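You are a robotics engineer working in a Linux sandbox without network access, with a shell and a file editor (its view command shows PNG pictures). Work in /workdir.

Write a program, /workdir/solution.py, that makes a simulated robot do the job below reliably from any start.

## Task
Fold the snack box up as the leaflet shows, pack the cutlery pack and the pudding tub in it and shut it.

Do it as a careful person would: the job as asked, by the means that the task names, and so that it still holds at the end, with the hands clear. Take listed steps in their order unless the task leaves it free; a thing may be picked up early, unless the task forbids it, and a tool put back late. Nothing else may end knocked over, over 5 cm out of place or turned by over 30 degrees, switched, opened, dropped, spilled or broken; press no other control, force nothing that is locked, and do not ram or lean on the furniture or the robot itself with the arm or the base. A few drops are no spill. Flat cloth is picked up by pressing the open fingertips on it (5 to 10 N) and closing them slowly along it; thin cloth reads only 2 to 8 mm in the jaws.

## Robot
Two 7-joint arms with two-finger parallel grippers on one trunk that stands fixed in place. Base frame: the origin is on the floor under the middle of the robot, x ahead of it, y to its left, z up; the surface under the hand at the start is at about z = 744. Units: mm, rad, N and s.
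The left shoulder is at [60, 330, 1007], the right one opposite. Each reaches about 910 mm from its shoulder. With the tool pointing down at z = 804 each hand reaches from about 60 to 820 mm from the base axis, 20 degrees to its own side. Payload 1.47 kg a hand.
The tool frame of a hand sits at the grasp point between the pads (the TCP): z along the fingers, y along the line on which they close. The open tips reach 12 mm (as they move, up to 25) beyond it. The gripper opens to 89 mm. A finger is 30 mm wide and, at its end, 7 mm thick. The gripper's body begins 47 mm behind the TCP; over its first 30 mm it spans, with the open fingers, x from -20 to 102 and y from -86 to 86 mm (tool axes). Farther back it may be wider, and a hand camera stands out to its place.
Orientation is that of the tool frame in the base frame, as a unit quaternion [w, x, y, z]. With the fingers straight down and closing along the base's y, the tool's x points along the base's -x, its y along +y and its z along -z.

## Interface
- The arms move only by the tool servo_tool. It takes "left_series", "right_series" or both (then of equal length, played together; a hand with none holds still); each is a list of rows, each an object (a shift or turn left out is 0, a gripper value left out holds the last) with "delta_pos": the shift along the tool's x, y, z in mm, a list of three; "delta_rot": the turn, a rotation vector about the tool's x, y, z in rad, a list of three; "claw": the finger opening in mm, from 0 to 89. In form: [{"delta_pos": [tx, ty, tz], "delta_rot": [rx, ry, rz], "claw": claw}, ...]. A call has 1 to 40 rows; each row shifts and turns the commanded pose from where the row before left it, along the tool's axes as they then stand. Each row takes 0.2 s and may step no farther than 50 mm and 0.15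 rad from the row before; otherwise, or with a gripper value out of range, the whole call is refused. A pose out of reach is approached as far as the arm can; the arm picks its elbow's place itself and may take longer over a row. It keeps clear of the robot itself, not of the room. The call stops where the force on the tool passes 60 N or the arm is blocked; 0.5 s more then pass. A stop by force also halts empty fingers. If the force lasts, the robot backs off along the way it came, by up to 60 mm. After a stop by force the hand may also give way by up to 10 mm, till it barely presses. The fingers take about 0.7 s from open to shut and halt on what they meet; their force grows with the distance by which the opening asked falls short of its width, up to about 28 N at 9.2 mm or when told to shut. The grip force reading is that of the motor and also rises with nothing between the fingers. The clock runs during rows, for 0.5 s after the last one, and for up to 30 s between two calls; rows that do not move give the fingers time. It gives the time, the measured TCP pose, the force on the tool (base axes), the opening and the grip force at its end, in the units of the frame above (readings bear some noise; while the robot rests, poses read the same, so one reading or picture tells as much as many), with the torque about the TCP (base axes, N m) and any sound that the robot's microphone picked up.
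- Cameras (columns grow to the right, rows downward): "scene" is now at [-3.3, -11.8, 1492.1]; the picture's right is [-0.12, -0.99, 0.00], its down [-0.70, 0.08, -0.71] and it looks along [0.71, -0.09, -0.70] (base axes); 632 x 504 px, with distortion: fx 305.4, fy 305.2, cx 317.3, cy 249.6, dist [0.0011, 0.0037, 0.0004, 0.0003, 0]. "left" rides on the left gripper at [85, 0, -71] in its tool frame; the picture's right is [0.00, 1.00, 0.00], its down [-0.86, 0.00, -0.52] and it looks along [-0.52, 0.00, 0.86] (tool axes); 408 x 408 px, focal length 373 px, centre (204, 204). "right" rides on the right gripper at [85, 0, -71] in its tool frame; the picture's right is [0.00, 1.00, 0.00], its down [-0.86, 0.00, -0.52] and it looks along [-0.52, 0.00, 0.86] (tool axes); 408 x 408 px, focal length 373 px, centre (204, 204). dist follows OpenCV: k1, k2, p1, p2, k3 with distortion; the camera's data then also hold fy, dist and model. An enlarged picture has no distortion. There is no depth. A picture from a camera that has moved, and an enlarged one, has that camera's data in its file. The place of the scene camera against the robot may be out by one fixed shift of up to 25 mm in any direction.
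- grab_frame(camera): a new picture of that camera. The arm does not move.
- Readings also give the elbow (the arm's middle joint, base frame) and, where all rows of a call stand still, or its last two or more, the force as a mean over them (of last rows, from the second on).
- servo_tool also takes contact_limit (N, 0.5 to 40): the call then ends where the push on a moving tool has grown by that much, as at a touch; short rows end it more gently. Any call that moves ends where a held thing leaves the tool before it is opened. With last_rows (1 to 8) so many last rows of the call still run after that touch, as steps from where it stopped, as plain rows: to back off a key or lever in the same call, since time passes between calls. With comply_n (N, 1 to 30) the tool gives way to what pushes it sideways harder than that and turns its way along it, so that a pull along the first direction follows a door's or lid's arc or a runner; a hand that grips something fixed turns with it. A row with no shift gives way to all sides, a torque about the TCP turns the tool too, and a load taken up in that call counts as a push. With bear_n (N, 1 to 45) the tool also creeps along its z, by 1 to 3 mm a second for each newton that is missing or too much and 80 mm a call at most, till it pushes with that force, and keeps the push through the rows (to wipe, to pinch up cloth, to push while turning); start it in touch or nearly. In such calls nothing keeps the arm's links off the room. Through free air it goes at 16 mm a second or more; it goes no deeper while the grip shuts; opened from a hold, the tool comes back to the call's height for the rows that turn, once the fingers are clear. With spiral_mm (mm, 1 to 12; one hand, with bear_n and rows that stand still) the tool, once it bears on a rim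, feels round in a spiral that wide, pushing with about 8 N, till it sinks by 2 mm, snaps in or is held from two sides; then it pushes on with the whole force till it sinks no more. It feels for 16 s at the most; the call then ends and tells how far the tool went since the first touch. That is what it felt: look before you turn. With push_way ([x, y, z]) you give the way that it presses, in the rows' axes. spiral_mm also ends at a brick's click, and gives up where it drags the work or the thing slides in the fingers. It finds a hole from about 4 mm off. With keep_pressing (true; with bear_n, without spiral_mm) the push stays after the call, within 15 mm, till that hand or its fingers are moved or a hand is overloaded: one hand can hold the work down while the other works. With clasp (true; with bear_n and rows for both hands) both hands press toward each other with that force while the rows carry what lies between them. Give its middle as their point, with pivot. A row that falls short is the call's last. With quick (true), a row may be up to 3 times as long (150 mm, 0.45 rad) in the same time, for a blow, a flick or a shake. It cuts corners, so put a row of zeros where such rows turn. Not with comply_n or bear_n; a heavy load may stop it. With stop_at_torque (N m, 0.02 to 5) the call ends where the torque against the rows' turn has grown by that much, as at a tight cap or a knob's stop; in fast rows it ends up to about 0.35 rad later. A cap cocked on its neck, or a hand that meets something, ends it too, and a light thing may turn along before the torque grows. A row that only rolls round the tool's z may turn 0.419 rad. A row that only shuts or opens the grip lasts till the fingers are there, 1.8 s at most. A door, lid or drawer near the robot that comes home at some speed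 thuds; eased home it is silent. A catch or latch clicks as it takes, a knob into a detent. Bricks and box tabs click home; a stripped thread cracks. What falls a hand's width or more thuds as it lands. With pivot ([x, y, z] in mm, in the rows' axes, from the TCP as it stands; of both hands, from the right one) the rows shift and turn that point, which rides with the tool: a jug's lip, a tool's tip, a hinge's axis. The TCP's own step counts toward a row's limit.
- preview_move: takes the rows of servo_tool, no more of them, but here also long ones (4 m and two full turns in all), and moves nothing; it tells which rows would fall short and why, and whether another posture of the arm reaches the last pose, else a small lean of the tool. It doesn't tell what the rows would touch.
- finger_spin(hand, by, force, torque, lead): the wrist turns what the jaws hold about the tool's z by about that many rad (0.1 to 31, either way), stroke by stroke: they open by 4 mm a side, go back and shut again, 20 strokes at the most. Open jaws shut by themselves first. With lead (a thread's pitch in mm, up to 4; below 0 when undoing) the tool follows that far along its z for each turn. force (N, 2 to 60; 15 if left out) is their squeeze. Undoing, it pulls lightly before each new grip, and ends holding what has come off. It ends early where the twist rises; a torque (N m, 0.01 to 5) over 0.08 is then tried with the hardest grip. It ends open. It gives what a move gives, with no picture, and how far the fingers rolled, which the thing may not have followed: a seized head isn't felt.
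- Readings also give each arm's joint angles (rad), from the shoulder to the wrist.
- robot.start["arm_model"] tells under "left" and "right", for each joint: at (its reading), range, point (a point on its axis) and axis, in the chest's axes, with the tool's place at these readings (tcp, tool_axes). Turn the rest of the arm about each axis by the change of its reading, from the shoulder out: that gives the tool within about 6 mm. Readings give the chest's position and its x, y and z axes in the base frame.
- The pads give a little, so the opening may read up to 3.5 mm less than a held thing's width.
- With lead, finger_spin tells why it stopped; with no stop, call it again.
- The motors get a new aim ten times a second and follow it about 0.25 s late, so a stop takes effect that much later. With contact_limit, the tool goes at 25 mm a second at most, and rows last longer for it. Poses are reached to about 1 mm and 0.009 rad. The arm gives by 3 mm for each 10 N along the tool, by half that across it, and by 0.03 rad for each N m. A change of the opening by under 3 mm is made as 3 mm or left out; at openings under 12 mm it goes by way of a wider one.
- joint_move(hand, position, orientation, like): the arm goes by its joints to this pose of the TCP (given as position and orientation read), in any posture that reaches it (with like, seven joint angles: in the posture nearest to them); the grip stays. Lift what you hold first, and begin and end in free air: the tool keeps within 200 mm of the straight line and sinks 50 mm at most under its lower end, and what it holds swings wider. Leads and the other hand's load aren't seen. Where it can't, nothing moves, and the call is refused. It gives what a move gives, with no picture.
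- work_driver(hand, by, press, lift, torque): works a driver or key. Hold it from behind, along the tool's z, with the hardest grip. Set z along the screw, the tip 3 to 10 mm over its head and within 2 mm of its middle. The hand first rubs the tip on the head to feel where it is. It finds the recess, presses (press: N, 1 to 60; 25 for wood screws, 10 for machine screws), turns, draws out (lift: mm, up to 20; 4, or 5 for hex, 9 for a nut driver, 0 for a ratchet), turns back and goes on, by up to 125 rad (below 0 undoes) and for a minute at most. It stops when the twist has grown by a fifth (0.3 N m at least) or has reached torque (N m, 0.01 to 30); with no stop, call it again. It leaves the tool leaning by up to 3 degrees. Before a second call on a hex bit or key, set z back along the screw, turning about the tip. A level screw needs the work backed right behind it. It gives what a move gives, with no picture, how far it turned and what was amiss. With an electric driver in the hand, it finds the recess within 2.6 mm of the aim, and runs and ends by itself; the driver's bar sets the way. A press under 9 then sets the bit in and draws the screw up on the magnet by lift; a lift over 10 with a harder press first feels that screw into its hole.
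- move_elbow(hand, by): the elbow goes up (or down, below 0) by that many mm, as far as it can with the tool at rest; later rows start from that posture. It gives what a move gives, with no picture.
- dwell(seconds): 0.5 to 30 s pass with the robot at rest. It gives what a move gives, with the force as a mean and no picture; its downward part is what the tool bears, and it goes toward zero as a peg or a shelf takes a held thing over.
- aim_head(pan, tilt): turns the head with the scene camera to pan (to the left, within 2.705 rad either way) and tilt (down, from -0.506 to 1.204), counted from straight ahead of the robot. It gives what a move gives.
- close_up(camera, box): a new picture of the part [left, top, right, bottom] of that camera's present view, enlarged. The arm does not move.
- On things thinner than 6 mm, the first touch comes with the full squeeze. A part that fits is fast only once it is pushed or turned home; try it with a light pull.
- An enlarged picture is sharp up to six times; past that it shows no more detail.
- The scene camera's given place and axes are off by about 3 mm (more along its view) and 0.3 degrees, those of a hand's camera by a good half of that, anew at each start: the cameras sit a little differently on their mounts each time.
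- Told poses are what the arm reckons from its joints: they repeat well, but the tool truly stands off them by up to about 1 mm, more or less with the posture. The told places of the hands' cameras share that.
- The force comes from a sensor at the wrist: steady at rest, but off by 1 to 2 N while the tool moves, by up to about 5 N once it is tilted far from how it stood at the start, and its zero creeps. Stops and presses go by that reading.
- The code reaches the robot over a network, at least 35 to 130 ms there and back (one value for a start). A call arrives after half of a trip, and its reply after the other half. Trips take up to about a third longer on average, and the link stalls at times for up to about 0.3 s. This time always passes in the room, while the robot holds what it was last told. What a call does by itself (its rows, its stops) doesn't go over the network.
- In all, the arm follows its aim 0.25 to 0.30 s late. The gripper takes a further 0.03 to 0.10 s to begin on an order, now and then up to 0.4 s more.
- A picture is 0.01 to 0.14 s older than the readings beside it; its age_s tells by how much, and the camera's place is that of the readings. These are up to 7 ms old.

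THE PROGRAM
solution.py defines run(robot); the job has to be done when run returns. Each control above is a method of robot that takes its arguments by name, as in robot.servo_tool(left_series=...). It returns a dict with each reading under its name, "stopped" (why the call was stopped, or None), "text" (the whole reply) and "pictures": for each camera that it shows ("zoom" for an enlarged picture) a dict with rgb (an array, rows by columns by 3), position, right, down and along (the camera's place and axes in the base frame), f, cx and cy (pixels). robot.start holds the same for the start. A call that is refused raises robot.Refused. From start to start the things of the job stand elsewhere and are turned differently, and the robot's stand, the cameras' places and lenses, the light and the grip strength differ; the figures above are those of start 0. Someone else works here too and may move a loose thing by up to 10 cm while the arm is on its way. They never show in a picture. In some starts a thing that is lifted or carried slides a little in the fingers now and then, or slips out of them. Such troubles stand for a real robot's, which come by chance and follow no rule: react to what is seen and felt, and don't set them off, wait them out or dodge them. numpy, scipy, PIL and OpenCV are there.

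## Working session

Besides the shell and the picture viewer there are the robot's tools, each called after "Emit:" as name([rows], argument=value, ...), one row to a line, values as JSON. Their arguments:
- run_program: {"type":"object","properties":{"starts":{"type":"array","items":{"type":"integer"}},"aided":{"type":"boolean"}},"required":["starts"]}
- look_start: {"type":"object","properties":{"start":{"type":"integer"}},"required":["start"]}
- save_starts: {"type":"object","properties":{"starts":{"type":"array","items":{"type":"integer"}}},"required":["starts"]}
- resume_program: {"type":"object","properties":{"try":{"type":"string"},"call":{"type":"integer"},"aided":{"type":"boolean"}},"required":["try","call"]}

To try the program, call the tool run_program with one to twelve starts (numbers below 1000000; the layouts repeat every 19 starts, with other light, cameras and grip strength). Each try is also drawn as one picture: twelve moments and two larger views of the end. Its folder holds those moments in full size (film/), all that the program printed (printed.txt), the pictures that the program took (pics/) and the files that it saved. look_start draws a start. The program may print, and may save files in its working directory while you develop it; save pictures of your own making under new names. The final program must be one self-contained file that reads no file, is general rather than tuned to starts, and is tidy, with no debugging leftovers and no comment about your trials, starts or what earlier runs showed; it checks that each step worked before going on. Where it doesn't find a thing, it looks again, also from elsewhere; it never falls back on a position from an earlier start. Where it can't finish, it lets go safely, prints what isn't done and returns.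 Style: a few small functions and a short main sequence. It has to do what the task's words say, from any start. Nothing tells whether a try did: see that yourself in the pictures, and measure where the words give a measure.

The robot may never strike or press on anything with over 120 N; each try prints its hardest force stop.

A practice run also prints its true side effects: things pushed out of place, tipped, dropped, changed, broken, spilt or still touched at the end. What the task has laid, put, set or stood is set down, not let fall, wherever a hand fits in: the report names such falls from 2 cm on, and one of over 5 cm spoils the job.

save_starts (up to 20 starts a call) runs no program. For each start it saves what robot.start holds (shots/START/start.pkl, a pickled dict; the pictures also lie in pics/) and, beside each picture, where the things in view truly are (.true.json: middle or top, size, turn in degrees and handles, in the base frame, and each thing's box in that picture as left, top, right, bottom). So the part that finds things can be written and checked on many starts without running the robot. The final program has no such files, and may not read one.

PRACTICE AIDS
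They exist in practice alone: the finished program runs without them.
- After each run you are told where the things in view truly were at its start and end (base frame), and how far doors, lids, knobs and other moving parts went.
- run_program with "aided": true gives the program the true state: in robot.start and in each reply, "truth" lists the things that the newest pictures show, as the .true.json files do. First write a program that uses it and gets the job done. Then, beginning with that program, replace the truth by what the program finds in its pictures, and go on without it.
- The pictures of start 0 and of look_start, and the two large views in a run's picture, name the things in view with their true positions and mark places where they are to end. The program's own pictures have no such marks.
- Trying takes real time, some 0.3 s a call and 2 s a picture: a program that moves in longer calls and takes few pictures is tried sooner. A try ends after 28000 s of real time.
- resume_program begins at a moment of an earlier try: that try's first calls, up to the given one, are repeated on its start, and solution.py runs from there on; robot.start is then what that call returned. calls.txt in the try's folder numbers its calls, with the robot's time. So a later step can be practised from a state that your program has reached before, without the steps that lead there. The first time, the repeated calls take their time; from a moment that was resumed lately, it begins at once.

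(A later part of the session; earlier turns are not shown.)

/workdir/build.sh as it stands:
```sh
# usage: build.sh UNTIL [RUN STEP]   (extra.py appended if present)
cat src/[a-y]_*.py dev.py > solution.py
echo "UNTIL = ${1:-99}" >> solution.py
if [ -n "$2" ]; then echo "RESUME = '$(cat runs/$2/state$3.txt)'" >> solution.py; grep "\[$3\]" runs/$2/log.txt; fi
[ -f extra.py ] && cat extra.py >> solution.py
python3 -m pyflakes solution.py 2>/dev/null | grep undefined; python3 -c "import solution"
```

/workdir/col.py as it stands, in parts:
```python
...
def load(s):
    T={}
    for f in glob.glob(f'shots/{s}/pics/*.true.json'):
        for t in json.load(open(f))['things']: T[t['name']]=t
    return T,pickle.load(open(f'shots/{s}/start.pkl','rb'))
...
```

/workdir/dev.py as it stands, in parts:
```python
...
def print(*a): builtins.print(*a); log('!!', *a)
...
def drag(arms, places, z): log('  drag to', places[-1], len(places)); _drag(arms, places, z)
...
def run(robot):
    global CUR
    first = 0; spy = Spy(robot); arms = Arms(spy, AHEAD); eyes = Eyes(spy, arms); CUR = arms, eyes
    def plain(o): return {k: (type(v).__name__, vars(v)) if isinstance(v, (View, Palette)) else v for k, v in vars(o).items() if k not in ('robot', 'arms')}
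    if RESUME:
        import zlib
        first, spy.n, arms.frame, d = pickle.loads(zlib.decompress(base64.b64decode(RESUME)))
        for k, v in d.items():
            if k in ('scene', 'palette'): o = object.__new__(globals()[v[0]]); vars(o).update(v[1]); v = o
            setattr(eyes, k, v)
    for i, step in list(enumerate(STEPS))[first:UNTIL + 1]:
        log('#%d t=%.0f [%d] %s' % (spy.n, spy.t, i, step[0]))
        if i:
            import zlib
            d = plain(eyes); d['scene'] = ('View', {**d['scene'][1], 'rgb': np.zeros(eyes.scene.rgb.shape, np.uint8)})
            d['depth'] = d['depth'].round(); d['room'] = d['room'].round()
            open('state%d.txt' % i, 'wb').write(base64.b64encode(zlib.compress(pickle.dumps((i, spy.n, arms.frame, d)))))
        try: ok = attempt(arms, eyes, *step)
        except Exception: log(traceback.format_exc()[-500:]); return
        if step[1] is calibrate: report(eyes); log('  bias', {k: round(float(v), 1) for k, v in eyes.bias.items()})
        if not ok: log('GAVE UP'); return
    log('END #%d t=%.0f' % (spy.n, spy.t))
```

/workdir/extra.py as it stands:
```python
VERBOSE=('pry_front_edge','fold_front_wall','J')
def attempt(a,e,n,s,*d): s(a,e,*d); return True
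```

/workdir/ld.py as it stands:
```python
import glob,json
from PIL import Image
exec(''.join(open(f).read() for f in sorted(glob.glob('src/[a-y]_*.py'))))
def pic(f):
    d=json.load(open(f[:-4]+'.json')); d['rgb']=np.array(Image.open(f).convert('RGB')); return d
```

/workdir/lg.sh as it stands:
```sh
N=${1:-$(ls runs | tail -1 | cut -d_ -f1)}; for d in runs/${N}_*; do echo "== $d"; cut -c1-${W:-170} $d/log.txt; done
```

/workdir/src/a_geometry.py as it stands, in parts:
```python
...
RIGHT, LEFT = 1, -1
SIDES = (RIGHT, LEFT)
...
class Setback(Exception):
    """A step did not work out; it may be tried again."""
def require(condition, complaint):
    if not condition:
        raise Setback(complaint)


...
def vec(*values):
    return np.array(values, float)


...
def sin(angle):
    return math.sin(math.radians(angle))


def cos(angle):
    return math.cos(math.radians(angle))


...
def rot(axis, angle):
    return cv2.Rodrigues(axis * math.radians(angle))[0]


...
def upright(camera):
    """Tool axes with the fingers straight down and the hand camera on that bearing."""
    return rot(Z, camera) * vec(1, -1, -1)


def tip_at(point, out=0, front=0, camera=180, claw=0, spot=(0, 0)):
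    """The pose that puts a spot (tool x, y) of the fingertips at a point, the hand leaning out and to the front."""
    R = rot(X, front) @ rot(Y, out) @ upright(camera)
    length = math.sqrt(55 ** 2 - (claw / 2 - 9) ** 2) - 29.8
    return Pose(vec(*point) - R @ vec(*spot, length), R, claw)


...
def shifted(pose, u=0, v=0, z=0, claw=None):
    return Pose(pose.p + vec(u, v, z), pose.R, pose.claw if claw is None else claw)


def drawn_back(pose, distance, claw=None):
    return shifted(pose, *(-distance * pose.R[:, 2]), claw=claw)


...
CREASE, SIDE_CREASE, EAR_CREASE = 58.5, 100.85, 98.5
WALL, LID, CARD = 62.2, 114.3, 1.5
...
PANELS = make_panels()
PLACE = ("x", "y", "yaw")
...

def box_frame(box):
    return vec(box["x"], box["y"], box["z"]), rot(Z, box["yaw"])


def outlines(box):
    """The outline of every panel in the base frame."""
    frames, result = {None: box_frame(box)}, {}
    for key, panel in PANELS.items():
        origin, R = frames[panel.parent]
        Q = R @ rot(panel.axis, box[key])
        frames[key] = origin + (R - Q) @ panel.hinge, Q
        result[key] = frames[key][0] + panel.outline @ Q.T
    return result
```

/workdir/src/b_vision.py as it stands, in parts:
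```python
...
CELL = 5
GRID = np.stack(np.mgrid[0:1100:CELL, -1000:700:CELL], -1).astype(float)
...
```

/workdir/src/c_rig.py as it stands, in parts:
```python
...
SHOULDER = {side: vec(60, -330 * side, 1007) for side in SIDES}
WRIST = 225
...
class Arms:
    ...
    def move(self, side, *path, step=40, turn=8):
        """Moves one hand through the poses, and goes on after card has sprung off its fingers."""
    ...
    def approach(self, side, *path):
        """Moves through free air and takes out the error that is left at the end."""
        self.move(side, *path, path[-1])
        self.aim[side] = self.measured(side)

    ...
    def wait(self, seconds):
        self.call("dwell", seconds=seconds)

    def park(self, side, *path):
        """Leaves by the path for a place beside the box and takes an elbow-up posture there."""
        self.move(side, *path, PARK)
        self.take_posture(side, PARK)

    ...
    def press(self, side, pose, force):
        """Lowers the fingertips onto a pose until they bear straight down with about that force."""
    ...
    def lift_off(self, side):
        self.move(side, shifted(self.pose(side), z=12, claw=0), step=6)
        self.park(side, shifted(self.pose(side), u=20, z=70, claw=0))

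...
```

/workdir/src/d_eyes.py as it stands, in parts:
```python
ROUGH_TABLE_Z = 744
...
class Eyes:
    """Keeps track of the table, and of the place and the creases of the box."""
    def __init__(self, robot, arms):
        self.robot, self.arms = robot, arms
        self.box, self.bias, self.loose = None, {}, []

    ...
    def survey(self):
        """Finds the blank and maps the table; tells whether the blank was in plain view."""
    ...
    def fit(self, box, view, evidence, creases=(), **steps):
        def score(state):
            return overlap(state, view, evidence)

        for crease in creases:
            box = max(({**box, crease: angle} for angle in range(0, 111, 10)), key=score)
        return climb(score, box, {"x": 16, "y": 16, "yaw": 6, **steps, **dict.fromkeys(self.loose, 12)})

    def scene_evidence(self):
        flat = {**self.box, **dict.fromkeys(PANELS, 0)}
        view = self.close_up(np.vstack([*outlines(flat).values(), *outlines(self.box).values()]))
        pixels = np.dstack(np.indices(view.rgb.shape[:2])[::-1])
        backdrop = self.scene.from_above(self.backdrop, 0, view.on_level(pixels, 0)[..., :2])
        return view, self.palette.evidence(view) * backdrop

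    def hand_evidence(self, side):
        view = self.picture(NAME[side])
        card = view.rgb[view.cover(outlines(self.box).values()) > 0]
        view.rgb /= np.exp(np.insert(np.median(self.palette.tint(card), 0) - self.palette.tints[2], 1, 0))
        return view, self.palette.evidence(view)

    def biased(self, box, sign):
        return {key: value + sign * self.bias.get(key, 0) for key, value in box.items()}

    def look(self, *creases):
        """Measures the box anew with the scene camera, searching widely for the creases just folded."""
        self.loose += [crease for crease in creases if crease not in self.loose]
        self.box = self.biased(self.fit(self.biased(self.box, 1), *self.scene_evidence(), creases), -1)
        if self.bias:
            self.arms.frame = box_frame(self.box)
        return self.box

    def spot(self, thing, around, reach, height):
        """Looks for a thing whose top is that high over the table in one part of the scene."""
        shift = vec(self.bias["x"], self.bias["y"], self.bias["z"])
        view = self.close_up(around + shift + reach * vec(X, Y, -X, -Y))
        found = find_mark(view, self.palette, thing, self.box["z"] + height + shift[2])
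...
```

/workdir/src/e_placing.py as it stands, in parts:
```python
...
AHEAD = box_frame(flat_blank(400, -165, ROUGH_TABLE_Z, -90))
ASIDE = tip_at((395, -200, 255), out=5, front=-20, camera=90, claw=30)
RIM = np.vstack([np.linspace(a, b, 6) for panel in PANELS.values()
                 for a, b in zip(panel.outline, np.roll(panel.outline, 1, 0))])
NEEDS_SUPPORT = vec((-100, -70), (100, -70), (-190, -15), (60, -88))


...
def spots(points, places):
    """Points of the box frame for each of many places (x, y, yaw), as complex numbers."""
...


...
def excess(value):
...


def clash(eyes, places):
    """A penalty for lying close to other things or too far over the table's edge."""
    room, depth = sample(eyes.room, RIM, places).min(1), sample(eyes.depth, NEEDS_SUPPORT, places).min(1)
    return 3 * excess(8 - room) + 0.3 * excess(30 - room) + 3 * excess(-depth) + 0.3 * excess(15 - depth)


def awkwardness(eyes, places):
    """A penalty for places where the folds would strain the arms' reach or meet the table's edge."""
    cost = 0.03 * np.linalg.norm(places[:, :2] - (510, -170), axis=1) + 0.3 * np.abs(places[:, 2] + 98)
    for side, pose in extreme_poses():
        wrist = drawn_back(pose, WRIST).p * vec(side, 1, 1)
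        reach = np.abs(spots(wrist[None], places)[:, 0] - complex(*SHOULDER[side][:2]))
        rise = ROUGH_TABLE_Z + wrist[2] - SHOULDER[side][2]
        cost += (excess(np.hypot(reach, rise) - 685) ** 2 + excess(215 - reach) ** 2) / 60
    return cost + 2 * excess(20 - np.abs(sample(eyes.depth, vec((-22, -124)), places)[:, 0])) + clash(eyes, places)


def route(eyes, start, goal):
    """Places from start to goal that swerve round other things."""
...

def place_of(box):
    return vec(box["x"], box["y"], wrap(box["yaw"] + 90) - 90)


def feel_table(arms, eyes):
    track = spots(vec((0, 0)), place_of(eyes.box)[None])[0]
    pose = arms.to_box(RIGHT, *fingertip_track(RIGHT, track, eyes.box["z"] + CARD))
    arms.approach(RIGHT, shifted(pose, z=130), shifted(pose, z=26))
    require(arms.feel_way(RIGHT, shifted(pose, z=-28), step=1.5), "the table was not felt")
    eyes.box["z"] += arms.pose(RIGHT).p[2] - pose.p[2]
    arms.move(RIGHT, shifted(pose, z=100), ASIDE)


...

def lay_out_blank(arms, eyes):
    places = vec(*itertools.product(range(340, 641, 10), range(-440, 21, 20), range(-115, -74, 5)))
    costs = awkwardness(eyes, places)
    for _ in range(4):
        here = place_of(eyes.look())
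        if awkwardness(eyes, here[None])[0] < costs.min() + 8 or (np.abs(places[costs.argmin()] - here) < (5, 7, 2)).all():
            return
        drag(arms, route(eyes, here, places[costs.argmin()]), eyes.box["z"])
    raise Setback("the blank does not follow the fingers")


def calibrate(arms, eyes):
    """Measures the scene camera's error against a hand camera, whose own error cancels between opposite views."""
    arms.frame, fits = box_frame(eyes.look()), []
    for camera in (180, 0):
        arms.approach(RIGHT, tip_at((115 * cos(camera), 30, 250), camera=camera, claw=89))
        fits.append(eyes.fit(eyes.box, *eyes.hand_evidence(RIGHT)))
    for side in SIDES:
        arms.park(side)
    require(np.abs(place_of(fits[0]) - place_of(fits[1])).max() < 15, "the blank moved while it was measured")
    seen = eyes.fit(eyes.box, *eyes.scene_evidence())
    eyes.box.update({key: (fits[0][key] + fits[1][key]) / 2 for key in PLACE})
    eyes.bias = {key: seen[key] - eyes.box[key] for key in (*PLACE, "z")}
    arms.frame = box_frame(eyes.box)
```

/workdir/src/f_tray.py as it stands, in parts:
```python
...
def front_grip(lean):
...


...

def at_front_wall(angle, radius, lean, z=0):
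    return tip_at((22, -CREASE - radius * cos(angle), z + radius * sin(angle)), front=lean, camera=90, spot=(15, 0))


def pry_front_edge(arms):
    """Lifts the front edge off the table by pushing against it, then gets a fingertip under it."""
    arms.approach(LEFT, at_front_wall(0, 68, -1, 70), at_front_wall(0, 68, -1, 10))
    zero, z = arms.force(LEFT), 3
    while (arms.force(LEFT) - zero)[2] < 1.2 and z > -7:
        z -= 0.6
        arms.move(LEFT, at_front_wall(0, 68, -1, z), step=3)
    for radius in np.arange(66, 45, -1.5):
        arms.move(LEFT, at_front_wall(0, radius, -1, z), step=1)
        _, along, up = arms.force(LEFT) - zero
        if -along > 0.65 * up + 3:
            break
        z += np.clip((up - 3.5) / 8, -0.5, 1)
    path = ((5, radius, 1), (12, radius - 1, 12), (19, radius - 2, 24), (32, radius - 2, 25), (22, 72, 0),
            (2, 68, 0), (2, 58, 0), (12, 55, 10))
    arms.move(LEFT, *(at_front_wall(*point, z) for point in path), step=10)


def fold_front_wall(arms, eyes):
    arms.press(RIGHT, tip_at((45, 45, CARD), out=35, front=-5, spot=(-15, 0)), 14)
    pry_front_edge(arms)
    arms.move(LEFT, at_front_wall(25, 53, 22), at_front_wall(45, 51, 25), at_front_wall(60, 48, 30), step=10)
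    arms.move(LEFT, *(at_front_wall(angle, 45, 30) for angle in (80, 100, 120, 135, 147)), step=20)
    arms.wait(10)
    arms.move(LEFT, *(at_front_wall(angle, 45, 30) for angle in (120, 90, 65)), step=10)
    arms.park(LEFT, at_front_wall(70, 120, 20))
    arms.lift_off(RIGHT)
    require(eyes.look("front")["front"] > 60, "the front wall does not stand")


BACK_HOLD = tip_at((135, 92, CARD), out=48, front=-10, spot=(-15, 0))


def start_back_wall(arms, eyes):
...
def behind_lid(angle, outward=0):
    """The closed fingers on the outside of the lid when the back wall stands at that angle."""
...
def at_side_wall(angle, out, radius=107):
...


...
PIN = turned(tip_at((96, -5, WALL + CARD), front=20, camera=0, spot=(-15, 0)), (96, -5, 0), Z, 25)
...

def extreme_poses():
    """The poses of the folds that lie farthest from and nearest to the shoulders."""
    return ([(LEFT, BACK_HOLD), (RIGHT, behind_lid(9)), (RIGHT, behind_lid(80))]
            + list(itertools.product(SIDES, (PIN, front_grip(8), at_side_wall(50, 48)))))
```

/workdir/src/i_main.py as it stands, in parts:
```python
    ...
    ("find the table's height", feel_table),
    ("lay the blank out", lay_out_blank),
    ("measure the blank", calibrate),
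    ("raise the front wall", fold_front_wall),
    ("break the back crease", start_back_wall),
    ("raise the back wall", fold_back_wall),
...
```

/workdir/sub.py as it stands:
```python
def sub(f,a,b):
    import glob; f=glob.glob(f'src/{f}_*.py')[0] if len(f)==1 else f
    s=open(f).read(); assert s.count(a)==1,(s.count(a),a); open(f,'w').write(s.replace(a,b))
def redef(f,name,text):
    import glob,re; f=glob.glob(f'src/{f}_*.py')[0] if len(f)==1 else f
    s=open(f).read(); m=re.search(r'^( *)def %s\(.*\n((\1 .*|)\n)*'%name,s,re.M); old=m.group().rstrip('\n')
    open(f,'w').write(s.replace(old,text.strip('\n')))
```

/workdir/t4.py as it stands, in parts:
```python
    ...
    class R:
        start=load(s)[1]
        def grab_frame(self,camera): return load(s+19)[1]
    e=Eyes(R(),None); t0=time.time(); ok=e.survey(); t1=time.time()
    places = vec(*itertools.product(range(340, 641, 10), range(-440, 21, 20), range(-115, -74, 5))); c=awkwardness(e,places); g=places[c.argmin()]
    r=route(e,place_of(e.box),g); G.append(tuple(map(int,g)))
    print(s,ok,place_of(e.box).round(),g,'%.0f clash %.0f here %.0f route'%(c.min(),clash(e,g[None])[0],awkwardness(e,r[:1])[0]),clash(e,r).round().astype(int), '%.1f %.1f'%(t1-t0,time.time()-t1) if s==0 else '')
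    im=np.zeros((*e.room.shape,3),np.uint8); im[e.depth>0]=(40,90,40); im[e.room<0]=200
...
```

```bash
cd /workdir && python3 - <<'EOF'
from sub import *
redef('f','at_front_wall','''
def at_front_wall(angle, radius, lean, past=0):
    """The side of the closed fingers against the front wall, with the tips reaching past that point."""
    point = 50, -CREASE - radius * cos(angle), radius * sin(angle)
    return drawn_back(tip_at(point, 10, lean, camera=90, spot=(15, 0)), -past)
''')
s=open('src/f_tray.py').read(); a=s.index('def pry_front_edge'); b=s.index('def fold_front_wall')
open('src/f_tray.py','w').write(s[:a]+'BASE_HOLD = tip_at((10, 40, CARD), out=35, front=-10, spot=(-15, 0))\n\n\n'+s[b:])
redef('f','fold_front_wall','''
def fold_front_wall(arms, eyes):
    """Lifts the front wall where it juts out over the table's edge, and bends it well past upright."""
    arms.press(RIGHT, BASE_HOLD, 14)
    start = at_front_wall(0, 72, 15, 22)
    arms.approach(LEFT, shifted(start, u=40, z=110), shifted(start, z=40))
    path = [(0, 56, 15, 22), (10, 56, 16, 22), (22, 55, 17, 21), (35, 54, 18, 18), (55, 50, 22, 8), (80, 45, 26)]
    arms.move(LEFT, start, *(at_front_wall(*point) for point in path), step=6)
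    arms.move(LEFT, *(at_front_wall(angle, 45, 30) for angle in (100, 120, 135, 147)), step=15)
    arms.wait(10)
    arms.move(LEFT, at_front_wall(120, 45, 30), at_front_wall(90, 45, 28), at_front_wall(65, 45, 24), step=10)
    arms.park(LEFT, at_front_wall(70, 110, 15))
    arms.lift_off(RIGHT)
    require(eyes.look("front")["front"] > 60, "the front wall does not stand")
''')
s=open('src/f_tray.py').read(); open('src/f_tray.py','w').write(s[:s.index('\n\ndef extreme_poses')])
sub('a','rot(panel.axis, box[key])','rot(panel.axis, max(box[key], 0))')
redef('e','sample','''
def sample(eyes, plan, points, places):
    """The least value of a map of the table under the points, for each place."""
    cells = (spots(points, places + place_of(eyes.bias)) - complex(*GRID[0, 0])) / CELL
    return map_coordinates(plan, [cells.real, cells.imag], order=1, mode="nearest").min(1)
''')
redef('e','clash','''
def clash(eyes, places):
    """A penalty for lying close to other things or too far over the table's edge."""
    room, depth = sample(eyes, eyes.room, RIM, places), sample(eyes, eyes.depth, PANELS["base"].outline, places)
    return 3 * excess(8 - room) + 0.3 * excess(30 - room) + 3 * excess(10 - depth)
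''')
redef('e','awkwardness','''
def strain(poses, places):
    """A penalty for wrists that would be too far from their shoulders or too near the robot."""
    cost = 0
    for side, pose in poses:
        wrist = drawn_back(pose, WRIST).p * vec(side, 1, 1)
        way = spots(wrist[None], places)[:, 0] - complex(*SHOULDER[side][:2])
        reach = np.hypot(np.abs(way), ROUGH_TABLE_Z + wrist[2] - SHOULDER[side][2])
        cost += (excess(reach - 685) ** 2 + excess(215 - np.abs(way)) ** 2 + excess(145 - way.real) ** 2) / 60
    return cost


def at_edge(eyes, places):
    """The cost of places for raising the front wall, which has to jut out over the table's edge."""
    poses = (LEFT, at_front_wall(0, 72, 15, 22)), (RIGHT, BASE_HOLD)
    jut = -sample(eyes, eyes.depth, vec((-50, -120)), places)
    return (0.02 * np.abs(places[:, 1] + 170) + 0.2 * np.abs(places[:, 2] + 98) + (jut - 30) ** 2 / 6
            + strain(poses, places) + clash(eyes, places))


def in_reach(eyes, places):
    """The cost of places for all the other folds."""
    poses = [(LEFT, BACK_HOLD), (RIGHT, behind_lid(9)), (RIGHT, behind_lid(80)),
             *itertools.product(SIDES, (PIN, front_grip(8), at_side_wall(50, 48)))]
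    depth = sample(eyes, eyes.depth, vec((-100, -70), (100, -70), (-190, -15)), places)
    return (0.03 * np.linalg.norm(places[:, :2] - (510, -170), axis=1) + 0.3 * np.abs(places[:, 2] + 98)
            + excess(15 - depth) ** 2 / 25 + strain(poses, places) + clash(eyes, places))
''')
sub('e','NEEDS_SUPPORT = vec((-100, -70), (100, -70), (-190, -15), (60, -88))\n','')
redef('e','lay_out_blank','''
def slide_blank(arms, eyes, cost):
    places = vec(*itertools.product(range(280, 641, 5), range(-460, 21, 15), range(-120, -69, 5)))
    costs = cost(eyes, places)
    goal = places[costs.argmin()]
    for _ in range(5):
        here = place_of(eyes.look())
        if cost(eyes, here[None])[0] < costs.min() + 8 or (np.abs(goal - here) < (4, 6, 2)).all():
            return calibrate(arms, eyes)
        arms.frame = AHEAD
        drag(arms, route(eyes, here, goal), eyes.box["z"])
        eyes.box.update(zip(PLACE, goal))
    raise Setback("the blank does not follow the fingers")
''')
redef('e','calibrate','''
def calibrate(arms, eyes):
    """Measures the scene camera's error against a hand camera, whose own error cancels between opposite views."""
    arms.frame, fits = box_frame({**eyes.box, "yaw": -90}), []
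    for camera in (180, 0):
        arms.approach(RIGHT, tip_at((115 * cos(camera), 30, 250), camera=camera, claw=89))
        fits.append(eyes.fit(eyes.box, *eyes.hand_evidence(RIGHT)))
    arms.frame = AHEAD
    arms.move(RIGHT, ASIDE)
    require(np.abs(place_of(fits[0]) - place_of(fits[1])).max() < 15, "the blank moved while it was measured")
    seen = eyes.fit(eyes.biased(eyes.box, 1), *eyes.scene_evidence())
    eyes.box.update({key: (fits[0][key] + fits[1][key]) / 2 for key in PLACE})
    eyes.bias = {key: seen[key] - eyes.box[key] for key in eyes.bias}
''')
sub('e','''            return calibrate(arms, eyes)
''','''            break
''')
sub('e','''    raise Setback("the blank does not follow the fingers")
''','''    else:
        raise Setback("the blank does not follow the fingers")
    calibrate(arms, eyes)
    arms.frame = box_frame(eyes.box)
    for side in SIDES:
        arms.park(side)
''')
sub('e','''    arms.move(RIGHT, shifted(pose, z=100), ASIDE)
''','''    arms.move(RIGHT, shifted(pose, z=100))
    calibrate(arms, eyes)
''')
sub('d','None, {}, []','None, dict.fromkeys((*PLACE, "z"), 0), []')
redef('d','look','''
    def look(self, *creases):
        """Measures the box anew with the scene camera, searching widely for the creases just folded."""
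        self.loose += [crease for crease in creases if crease not in self.loose]
        for _ in range(3):
            before = self.box
            self.box = self.biased(self.fit(self.biased(before, 1), *self.scene_evidence(), creases), -1)
            if np.abs(place_of(self.box) - place_of(before)).max() < 30:
                break
        self.arms.frame = box_frame(self.box)
        return self.box
''')
s=open('src/e_placing.py').read(); a=s.index('def place_of'); b=s.index('def feel_table'); t=s[a:b]
open('src/e_placing.py','w').write(s[:a]+s[b:]); sub('a','def box_frame',t+'def box_frame')
sub('i','''    ("lay the blank out", lay_out_blank),
    ("measure the blank", calibrate),
    ("raise the front wall", fold_front_wall),
''','''    ("slide the blank to the table's edge", slide_blank, at_edge),
    ("raise the front wall", fold_front_wall),
    ("slide the blank within easy reach", slide_blank, in_reach),
''')
sub('dev.py','step[1] is calibrate','step[1] in (feel_table, slide_blank)')
sub('t4.py','''places = vec(*itertools.product(range(340, 641, 10), range(-440, 21, 20), range(-115, -74, 5))); c=awkwardness(e,places); g=places[c.argmin()]''','''places = vec(*itertools.product(range(280, 641, 5), range(-460, 21, 15), range(-120, -69, 5))); c=at_edge(e,places); g=places[c.argmin()]''')
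sub('t4.py','''awkwardness(e,r[:1])[0]),clash(e,r).round().astype(int)''','''at_edge(e,r[:1])[0])''')
sub('t4.py','return load(s+19)[1]',"return {'pictures':{'scene':pic(sorted(glob.glob('runs/054_start49/pics/*scene.png'))[1])}} if s==11 else load(s+19)[1]")
EOF
python3 t4.py; echo "VERBOSE=('fold_front_wall+5','fold_front_wall+6')" > extra.py; sh build.sh
```

```text
0 True [ 585. -165.  -95.] [ 515. -175.  -95.] 1 clash 0 here 669 route 0.4 0.8
1 True [ 444. -174.  -68.] [ 390. -160. -100.] 1 clash 0 here 410 route 
2 True [ 520. -140.  -66.] [ 455. -190.  -95.] 1 clash 0 here 445 route 
3 True [ 545. -228. -104.] [ 455. -175. -100.] 1 clash 0 here 1625 route 
4 True [ 523. -180.  -95.] [ 440. -175. -100.] 1 clash 0 here 911 route 
5 True [ 559. -389. -106.] [ 535. -265. -100.] 2 clash 0 here 566 route 
6 True [438. -85. -77.] [ 400. -280.  -75.] 19 clash 0 here 903 route 
7 True [ 564. -284.  -85.] [ 460. -250. -100.] 2 clash 0 here 1729 route 
8 True [ 560.  -74. -114.] [ 505. -115.  -90.] 4 clash 0 here 1663 route 
9 True [ 448. -168.  -31.] [ 380. -415.  -90.] 21 clash 0 here 1728 route 
10 True [ 490. -200.  -92.] [ 390. -160. -100.] 1 clash 0 here 1709 route 
11 True [ 325. -573.  -83.] [ 370. -430.  -90.] 74 clash 34 here 1700 route 
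12 True [ 630. -157. -179.] [ 510. -130. -100.] 3 clash 1 here 12049 route 
13 True [ 572. -302. -168.] [ 420. -250. -100.] 3 clash 0 here 13443 route 
14 True [ 606. -210.  -66.] [ 495. -175.  -85.] 3 clash 0 here 1290 route 
15 True [583. -69. -82.] [540. -55. -80.] 6 clash 0 here 309 route 
16 True [ 622. -351.  -43.] [ 530. -235. -100.] 2 clash 0 here 2946 route 
17 True [ 614. -293. -127.] [ 545. -235.  -95.] 2 clash 0 here 2316 route 
18 True [ 562. -189. -101.] [ 500. -175.  -95.] 1 clash 0 here 773 route 
```

Emit:
run_program(starts=[48,50], aided=true)

```text
start 48: the program ran to its end; ended at 231 s after 115 calls; force stops 0; side effects: none; picture: runs/056_start48/film.png
truly, at the start (base frame, mm): snack box middle [490.0, -201.0, 739.0], turned -92.0 degrees; cutlery pack middle [656.0, 57.0, 755.0], turned 11.0 degrees; snack box inside top [494.0, -201.0, 740.0], turned -92.0 degrees; pudding tub middle [751.0, 156.0, 764.0], turned -77.0 degrees; snack box front wall middle [401.0, -197.0, 739.0], turned to 0.0 degrees (shut 90.0, open 0.0); snack box right front ear middle [397.0, -321.0, 739.0], turned to -0.0 degrees (shut 90.0, open 0.0); snack box left front ear middle [407.0, -73.0, 739.0], turned to -0.0 degrees (shut 90.0, open 0.0); snack box right outer wall middle [484.0, -333.0, 739.0], turned to -0.0 degrees (shut 90.0, open 0.0); snack box left outer wall middle [496.0, -69.0, 739.0], turned to -0.0 degrees (shut 90.0, open 0.0); snack box back wall middle [579.0, -205.0, 739.0], turned to -0.0 degrees (shut 90.0, open 0.0); snack box right wall top middle [483.0, -366.0, 739.0], turned to -0.0 degrees (shut 90.0, open 0.0); snack box left wall top middle [497.0, -36.0, 739.0], turned to 0.0 degrees (shut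 90.0, open 0.0); snack box right back ear middle [572.0, -329.0, 739.0], turned to 0.0 degrees (shut 90.0, open 0.0); snack box right inner wall middle [481.0, -399.0, 739.0], turned to 0.0 degrees (shut 90.0, open 0.0); snack box left back ear middle [583.0, -80.0, 739.0], turned to 0.0 degrees (shut 90.0, open 0.0); snack box left inner wall middle [498.0, -3.0, 739.0], turned to 0.0 degrees (shut 90.0, open 0.0)
truly, at the end (base frame, mm): snack box middle [395.0, -148.0, 739.0], turned -102.0 degrees; cutlery pack middle [656.0, 57.0, 755.0], turned 11.0 degrees; snack box inside top [399.0, -148.0, 740.0], turned -102.0 degrees; pudding tub middle [751.0, 156.0, 764.0], turned -77.0 degrees; snack box right inner wall middle [353.0, -341.0, 739.0], turned to -0.0 degrees (shut 90.0, open 0.0); snack box left inner wall middle [436.0, 46.0, 739.0], turned to -0.0 degrees (shut 90.0, open 0.0); snack box right front ear middle [309.0, -257.0, 768.0], turned to -1.1 degrees (shut 90.0, open 0.0); snack box right wall top middle [360.0, -309.0, 739.0], turned to 0.0 degrees (shut 90.0, open 0.0); snack box left front ear middle [361.0, -13.0, 768.0], turned to -1.1 degrees (shut 90.0, open 0.0); snack box left wall top middle [429.0, 14.0, 739.0], turned to 0.0 degrees (shut 90.0, open 0.0); snack box right outer wall middle [367.0, -277.0, 739.0], turned to 0.0 degrees (shut 90.0, open 0.0); snack box left outer wall middle [422.0, -19.0, 739.0], turned to 0.0 degrees (shut 90.0, open 0.0); snack box right back ear middle [455.0, -288.0, 739.0], turned to 0.0 degrees (shut 90.0, open 0.0); snack box left back ear middle [507.0, -44.0, 739.0], turned to 0.0 degrees (shut 90.0, open 0.0); white kitchen board middle [681.0, 104.0, 742.0], turned -77.0 degrees; snack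 box front wall middle [336.0, -135.0, 770.0], turned to 86.5 degrees (shut 90.0, open 0.0)
truly, parts that move: snack box front wall turns from 90 (shut) to 0 (open) degrees: 0 at the start, 0 to 145 on the way, 86.5 at the end; snack box right front ear turns from 90 (shut) to 0 (open) degrees: -0 at the start, -14.3 to -0 on the way, -1.1 at the end; snack box left front ear turns from 90 (shut) to 0 (open) degrees: -0 at the start, -14.3 to -0 on the way, -1.1 at the end; snack box right outer wall turns from 90 (shut) to 0 (open) degrees: -0 at the start, -0 to -0 on the way, 0 at the end; snack box left outer wall turns from 90 (shut) to 0 (open) degrees: -0 at the start, -0 to -0 on the way, 0 at the end; snack box back wall turns from 90 (shut) to 0 (open) degrees: -0 at the start, -0 to 2.9 on the way, 0 at the end; snack box right wall top turns from 90 (shut) to 0 (open) degrees: -0 at the start, -0 to -0 on the way, 0 at the end; snack box left wall top turns from 90 (shut) to 0 (open) degrees: 0 at the start, 0 to 0 on the way, 0 at the end
Trying to raise the front wall: the front wall does not stand.
Trying to raise the front wall: the front wall does not stand.
Trying to raise the front wall: the front wall does not stand.

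start 50: the program ran to its end; ended at 539 s after 309 calls; force stops 0; side effects: none; picture: runs/056_start50/film.png
truly, at the start (base frame, mm): snack box middle [617.0, -158.0, 746.0], turned -179.0 degrees; cutlery pack middle [749.0, 197.0, 762.0], turned -130.0 degrees; snack box inside top [617.0, -162.0, 747.0], turned -179.0 degrees; pudding tub middle [736.0, 60.0, 771.0], turned 142.0 degrees; snack box right back ear middle [493.0, -248.0, 746.0], turned to 0.0 degrees (shut 90.0, open 0.0); snack box right wall top middle [451.0, -160.0, 746.0], turned to -0.0 degrees (shut 90.0, open 0.0); snack box right inner wall middle [419.0, -161.0, 746.0], turned to -0.0 degrees (shut 90.0, open 0.0); snack box right outer wall middle [485.0, -160.0, 746.0], turned to -0.0 degrees (shut 90.0, open 0.0); snack box right lid wing middle [503.0, -339.0, 746.0], turned to 0.0 degrees (shut 90.0, open 0.0); snack box back wall middle [618.0, -248.0, 746.0], turned to -0.0 degrees (shut 90.0, open 0.0); snack box right front ear middle [491.0, -72.0, 746.0], turned to -0.0 degrees (shut 90.0, open 0.0); snack box lid middle [619.0, -336.0, 746.0], turned to 0.0 degrees (shut 90.0, open 0.0); snack box front wall middle [616.0, -69.0, 746.0], turned to 0.0 degrees (shut 90.0, open 0.0); snack box tuck flap middle [620.0, -421.0, 746.0], turned to -0.0 degrees (shut 90.0, open 0.0); white kitchen board middle [759.0, 144.0, 749.0], turned 142.0 degrees; snack box left back ear middle [742.0, -245.0, 746.0], turned to 0.0 degrees (shut 90.0, open 0.0)
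truly, at the end (base frame, mm): snack box middle [503.0, -174.0, 746.0], turned -102.0 degrees; cutlery pack middle [738.0, 224.0, 762.0], turned -145.0 degrees; snack box inside top [507.0, -175.0, 747.0], turned -102.0 degrees; pudding tub middle [693.0, 94.0, 771.0], turned 128.0 degrees; snack box right inner wall middle [460.0, -368.0, 746.0], turned to -0.0 degrees (shut 90.0, open 0.0); snack box right wall top middle [467.0, -336.0, 746.0], turned to -0.0 degrees (shut 90.0, open 0.0); snack box left front ear middle [444.0, -34.0, 746.0], turned to 0.0 degrees (shut 90.0, open 0.0); snack box right front ear middle [390.0, -277.0, 746.0], turned to 0.0 degrees (shut 90.0, open 0.0); snack box right outer wall middle [474.0, -303.0, 746.0], turned to 0.0 degrees (shut 90.0, open 0.0); snack box left inner wall middle [546.0, 19.0, 746.0], turned to 0.0 degrees (shut 90.0, open 0.0); snack box left wall top middle [538.0, -13.0, 746.0], turned to -0.0 degrees (shut 90.0, open 0.0); snack box left outer wall middle [531.0, -45.0, 746.0], turned to 0.0 degrees (shut 90.0, open 0.0); snack box right back ear middle [562.0, -315.0, 746.0], turned to 0.1 degrees (shut 90.0, open 0.0); snack box front wall middle [416.0, -155.0, 746.0], turned to 0.0 degrees (shut 90.0, open 0.0); snack box right lid wing middle [653.0, -326.0, 746.0], turned to 0.1 degrees (shut 90.0, open 0.0); snack box left back ear middle [615.0, -72.0, 746.0], turned to 0.1 degrees (shut 90.0, open 0.0)
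truly, parts that move: snack box right back ear turns from 90 (shut) to 0 (open) degrees: 0 at the start, 0 to 0.1 on the way, 0.1 at the end; snack box right wall top turns from 90 (shut) to 0 (open) degrees: -0 at the start, -0 to -0 on the way, -0 at the end; snack box right inner wall turns from 90 (shut) to 0 (open) degrees: -0 at the start, -0 to -0 on the way, -0 at the end; snack box right outer wall turns from 90 (shut) to 0 (open) degrees: -0 at the start, -0 to -0 on the way, 0 at the end; snack box right lid wing turns from 90 (shut) to 0 (open) degrees: 0 at the start, 0 to 0.1 on the way, 0.1 at the end; snack box back wall turns from 90 (shut) to 0 (open) degrees: -0 at the start, -0 to -0 on the way, -0 at the end; snack box right front ear turns from 90 (shut) to 0 (open) degrees: -0 at the start, -0 to 0.1 on the way, 0 at the end; snack box lid turns from 90 (shut) to 0 (open) degrees: 0 at the start, 0 to 0 on the way, -0 at the end
Trying to slide the blank to the table's edge: stopped in row 12 (left hand): the arm was blocked (forearm on something outside); the commanded pose is now the measured one.
Trying to slide the blank to the table's edge: stopped in row 12 (left hand): the arm was blocked (forearm on something outside); the commanded pose is now the measured one.
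Trying to slide the blank to the table's edge: the blank does not follow the fingers.
```

```bash
cd /workdir; sh lg.sh
```

```text
== runs/056_start48
#0 t=0 [0] find the blank
#4 t=8 [1] find the table's height
  box 492 -200 -92.4 err 0.6 1.0 -0.4 z0.3
  bias {'x': 18.6, 'y': -2.0, 'yaw': 0.1, 'z': 0.0}
#13 t=31 [2] slide the blank to the table's edge
  box 492 -200 -92.4 err 0.6 1.0 -0.4 z0.3
  drag to [ 385. -145. -100.] 6
  box 393 -149 -98.5 err 2.0 -1.0 0.0 z0.3
  box 391 -147 -98.4 err -0.4 0.6 0.1 z0.3
  bias {'x': 20.0, 'y': -4.1, 'yaw': 0.4, 'z': 0.0}
#41 t=79 [3] raise the front wall
   #48 +6 l@50.0,-79.6,37.3 r F0.4,3.6,14.5 l F-1.1,-2.7,-1.5 front=69 back=3
  box 393 -144 -101.3 err -0.5 2.9 -0.2 z0.3 front=60/84
!! Trying to raise the front wall: the front wall does not stand.
  box 393 -145 -101.4 err -0.5 2.4 -0.3 z0.3 front=60/84
   #73 +6 l@50.2,-79.3,37.7 r F0.8,-1.2,16.4 l F-0.6,-0.1,0.2 front=84 back=0
  box 393 -147 -101.8 err -1.2 0.1 -0.2 z0.3 front=60/86
!! Trying to raise the front wall: the front wall does not stand.
  box 393 -147 -101.8 err -1.2 0.6 -0.2 z0.3 front=60/86
   #98 +6 l@49.9,-79.5,38.5 r F-0.4,-1.2,15.4 l F-0.2,-0.9,0.2 front=86
  box 395 -145 -102.2 err 0.1 2.7 -0.1 z0.3 front=59/86
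!! Trying to raise the front wall: the front wall does not stand.
GAVE UP
== runs/056_start50
#0 t=0 [0] find the blank
#4 t=9 [1] find the table's height
  box 617 -160 -179.0 err -0.1 -1.8 0.0 z0.2
  bias {'x': 7.6, 'y': -7.2, 'yaw': -0.3, 'z': 0.0}
#13 t=32 [2] slide the blank to the table's edge
  box 618 -160 -179.0 err 0.9 -1.5 0.0 z0.2
  drag to [ 500. -175. -100.] 15
  box 578 -160 -149.1 err 1.2 -1.5 -0.1 z0.2
  drag to [ 500. -175. -100.] 10
  box 575 -166 -146.7 err -0.2 -0.8 0.3 z0.2
  drag to [ 500. -175. -100.] 9
  box 581 -167 -144.8 err 0.8 -0.8 0.2 z0.2
  drag to [ 500. -175. -100.] 9
  box 579 -170 -144.2 err 1.0 -2.0 -0.2 z0.2
  drag to [ 500. -175. -100.] 9
  stop#102 drag+15 stopped in row 12 (left hand): the arm was blocked (forearm 
!! Trying to slide the blank to the table's edge: stopped in row 12 (left hand): the arm was blocked (forearm on something outside); the commanded pose is now the measure
  box 581 -168 -143.5 err 2.0 -0.5 0.1 z0.2
  box 580 -168 -143.5 err 1.5 -1.0 0.1 z0.2
  drag to [ 500. -175. -100.] 9
  box 570 -168 -140.1 err 0.0 -1.0 0.9 z0.2
  drag to [ 500. -175. -100.] 8
  box 566 -166 -138.6 err 1.8 -0.2 0.4 z0.2
  drag to [ 500. -175. -100.] 8
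  box 568 -167 -136.9 err 1.0 -0.8 0.1 z0.2
  drag to [ 500. -175. -100.] 8
  box 569 -166 -136.2 err 0.8 -0.5 0.8 z0.2
  drag to [ 500. -175. -100.] 8
  stop#204 drag+15 stopped in row 12 (left hand): the arm was blocked (forearm 
!! Trying to slide the blank to the table's edge: stopped in row 12 (left hand): the arm was blocked (forearm on something outside); the commanded pose is now the measure
  box 568 -166 -136.0 err 1.0 -0.5 0.2 z0.2
  box 568 -166 -136.0 err 1.3 -0.2 0.2 z0.2
  drag to [ 500. -175. -100.] 7
  box 568 -165 -136.0 err 2.2 1.0 0.0 z0.2
  drag to [ 500. -175. -100.] 7
  box 558 -168 -133.6 err 2.0 -0.2 0.4 z0.2
  drag to [ 500. -175. -100.] 7
  box 520 -165 -113.5 err 0.5 1.0 0.5 z0.2
  drag to [ 500. -175. -100.] 4
  box 506 -172 -104.9 err 0.5 0.5 0.1 z0.2
  drag to [ 500. -175. -100.] 2
!! Trying to slide the blank to the table's edge: the blank does not follow the fingers.
  box 500 -175 -100.0 err -3.0 -0.6 2.5 z0.2
  bias {'x': 7.6, 'y': -7.2, 'yaw': -0.3, 'z': 0.0}
GAVE UP
```

View /workdir/runs/056_start50/film.png

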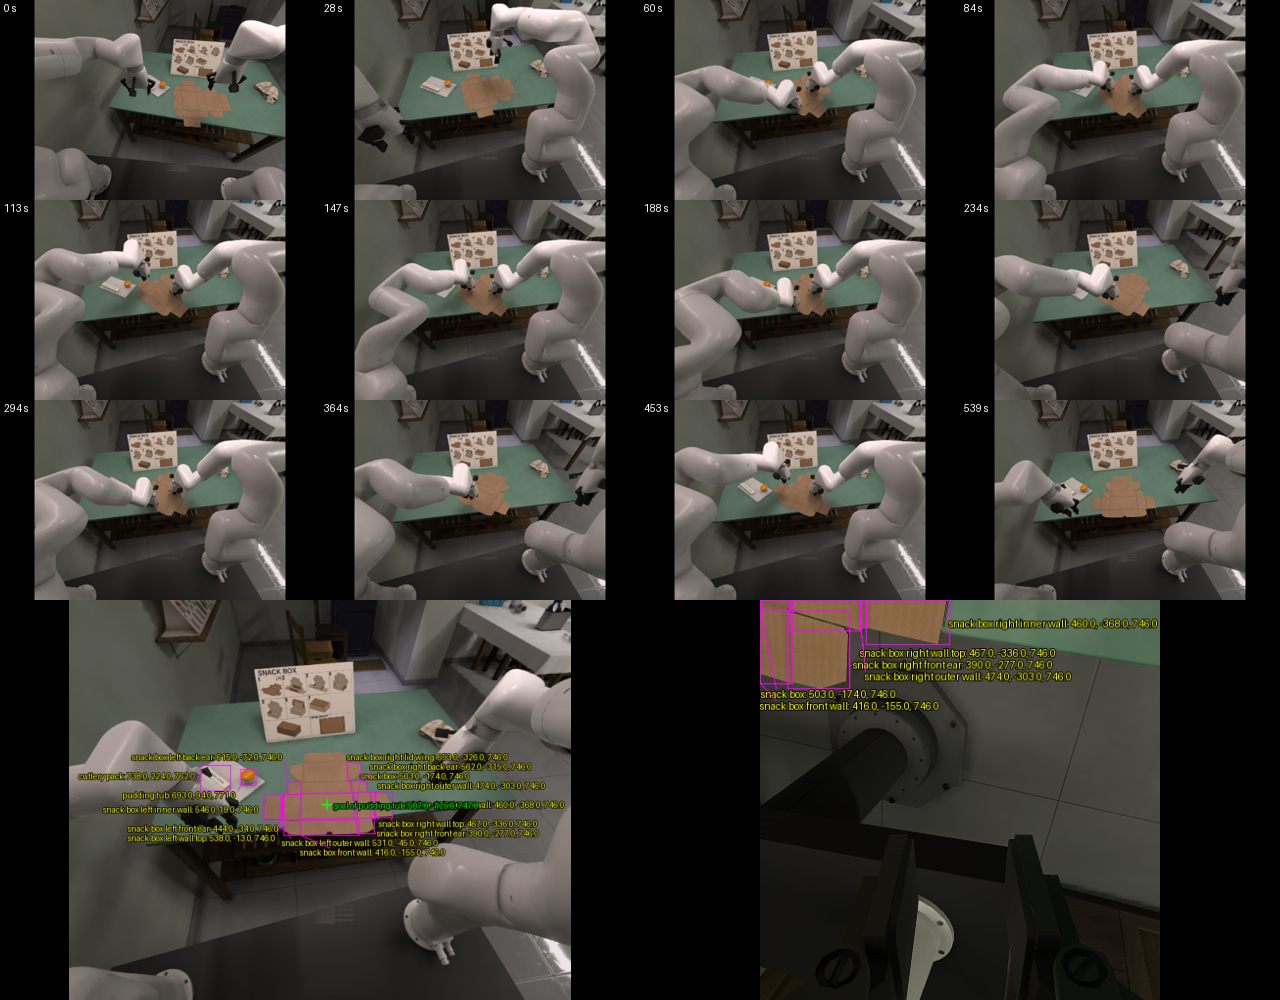

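```bash
cd /workdir && cat > t5.py <<'EOF'
from ld import *
import sys
M=[]
for d in sys.argv[1:]:
    class R:
        def grab_frame(self,camera): return {'pictures':{'scene':pic(sorted(glob.glob(f'runs/{d}/pics/*scene.png'))[1])}}
    e=Eyes(R(),None); e.survey()
    places = vec(*itertools.product(range(280, 641, 5), range(-460, 21, 15), range(-120, -69, 5))); c=at_edge(e,places); g=places[c.argmin()]
    r=route(e,place_of(e.box),g); print(r.round().tolist(),clash(e,r).round())
    im=np.zeros((*e.room.shape,3),np.uint8); im[e.depth>0]=(40,90,40); im[e.room<0]=200
    for p,col in[(p,(255,0,255)) for p in r[::3]]+[(r[0],(0,150,255)),(g,(255,255,0))]:
        z=(spots(RIM,p[None])[0]+1000j)/5; im[z.real.astype(int),z.imag.astype(int)]=col
    M.append(im[20:210,20:300][::-1,::-1])
cv2.imwrite('m.png',cv2.resize(np.hstack(M),None,fx=2,fy=2))
EOF
python3 t5.py 056_start50 054_start49
```

```text
[[626.0, -167.0, -180.0], [618.0, -169.0, -174.0], [611.0, -170.0, -168.0], [603.0, -172.0, -163.0], [595.0, -173.0, -157.0], [587.0, -181.0, -151.0], [580.0, -182.0, -146.0], [572.0, -183.0, -140.0], [564.0, -183.0, -134.0], [556.0, -184.0, -129.0], [549.0, -185.0, -123.0], [541.0, -186.0, -118.0], [533.0, -187.0, -112.0], [525.0, -188.0, -106.0], [518.0, -189.0, -101.0], [510.0, -190.0, -95.0]] [0. 0. 0. 0. 0. 1. 6. 5. 3. 1. 0. 0. 0. 0. 0. 0.]
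[[325.0, -573.0, -83.0], [338.0, -525.0, -84.0], [351.0, -494.0, -85.0], [362.0, -472.0, -86.0], [364.0, -446.0, -88.0], [367.0, -438.0, -89.0], [370.0, -430.0, -90.0]] [213. 142.  89.  61.  33.  33.  34.]
```

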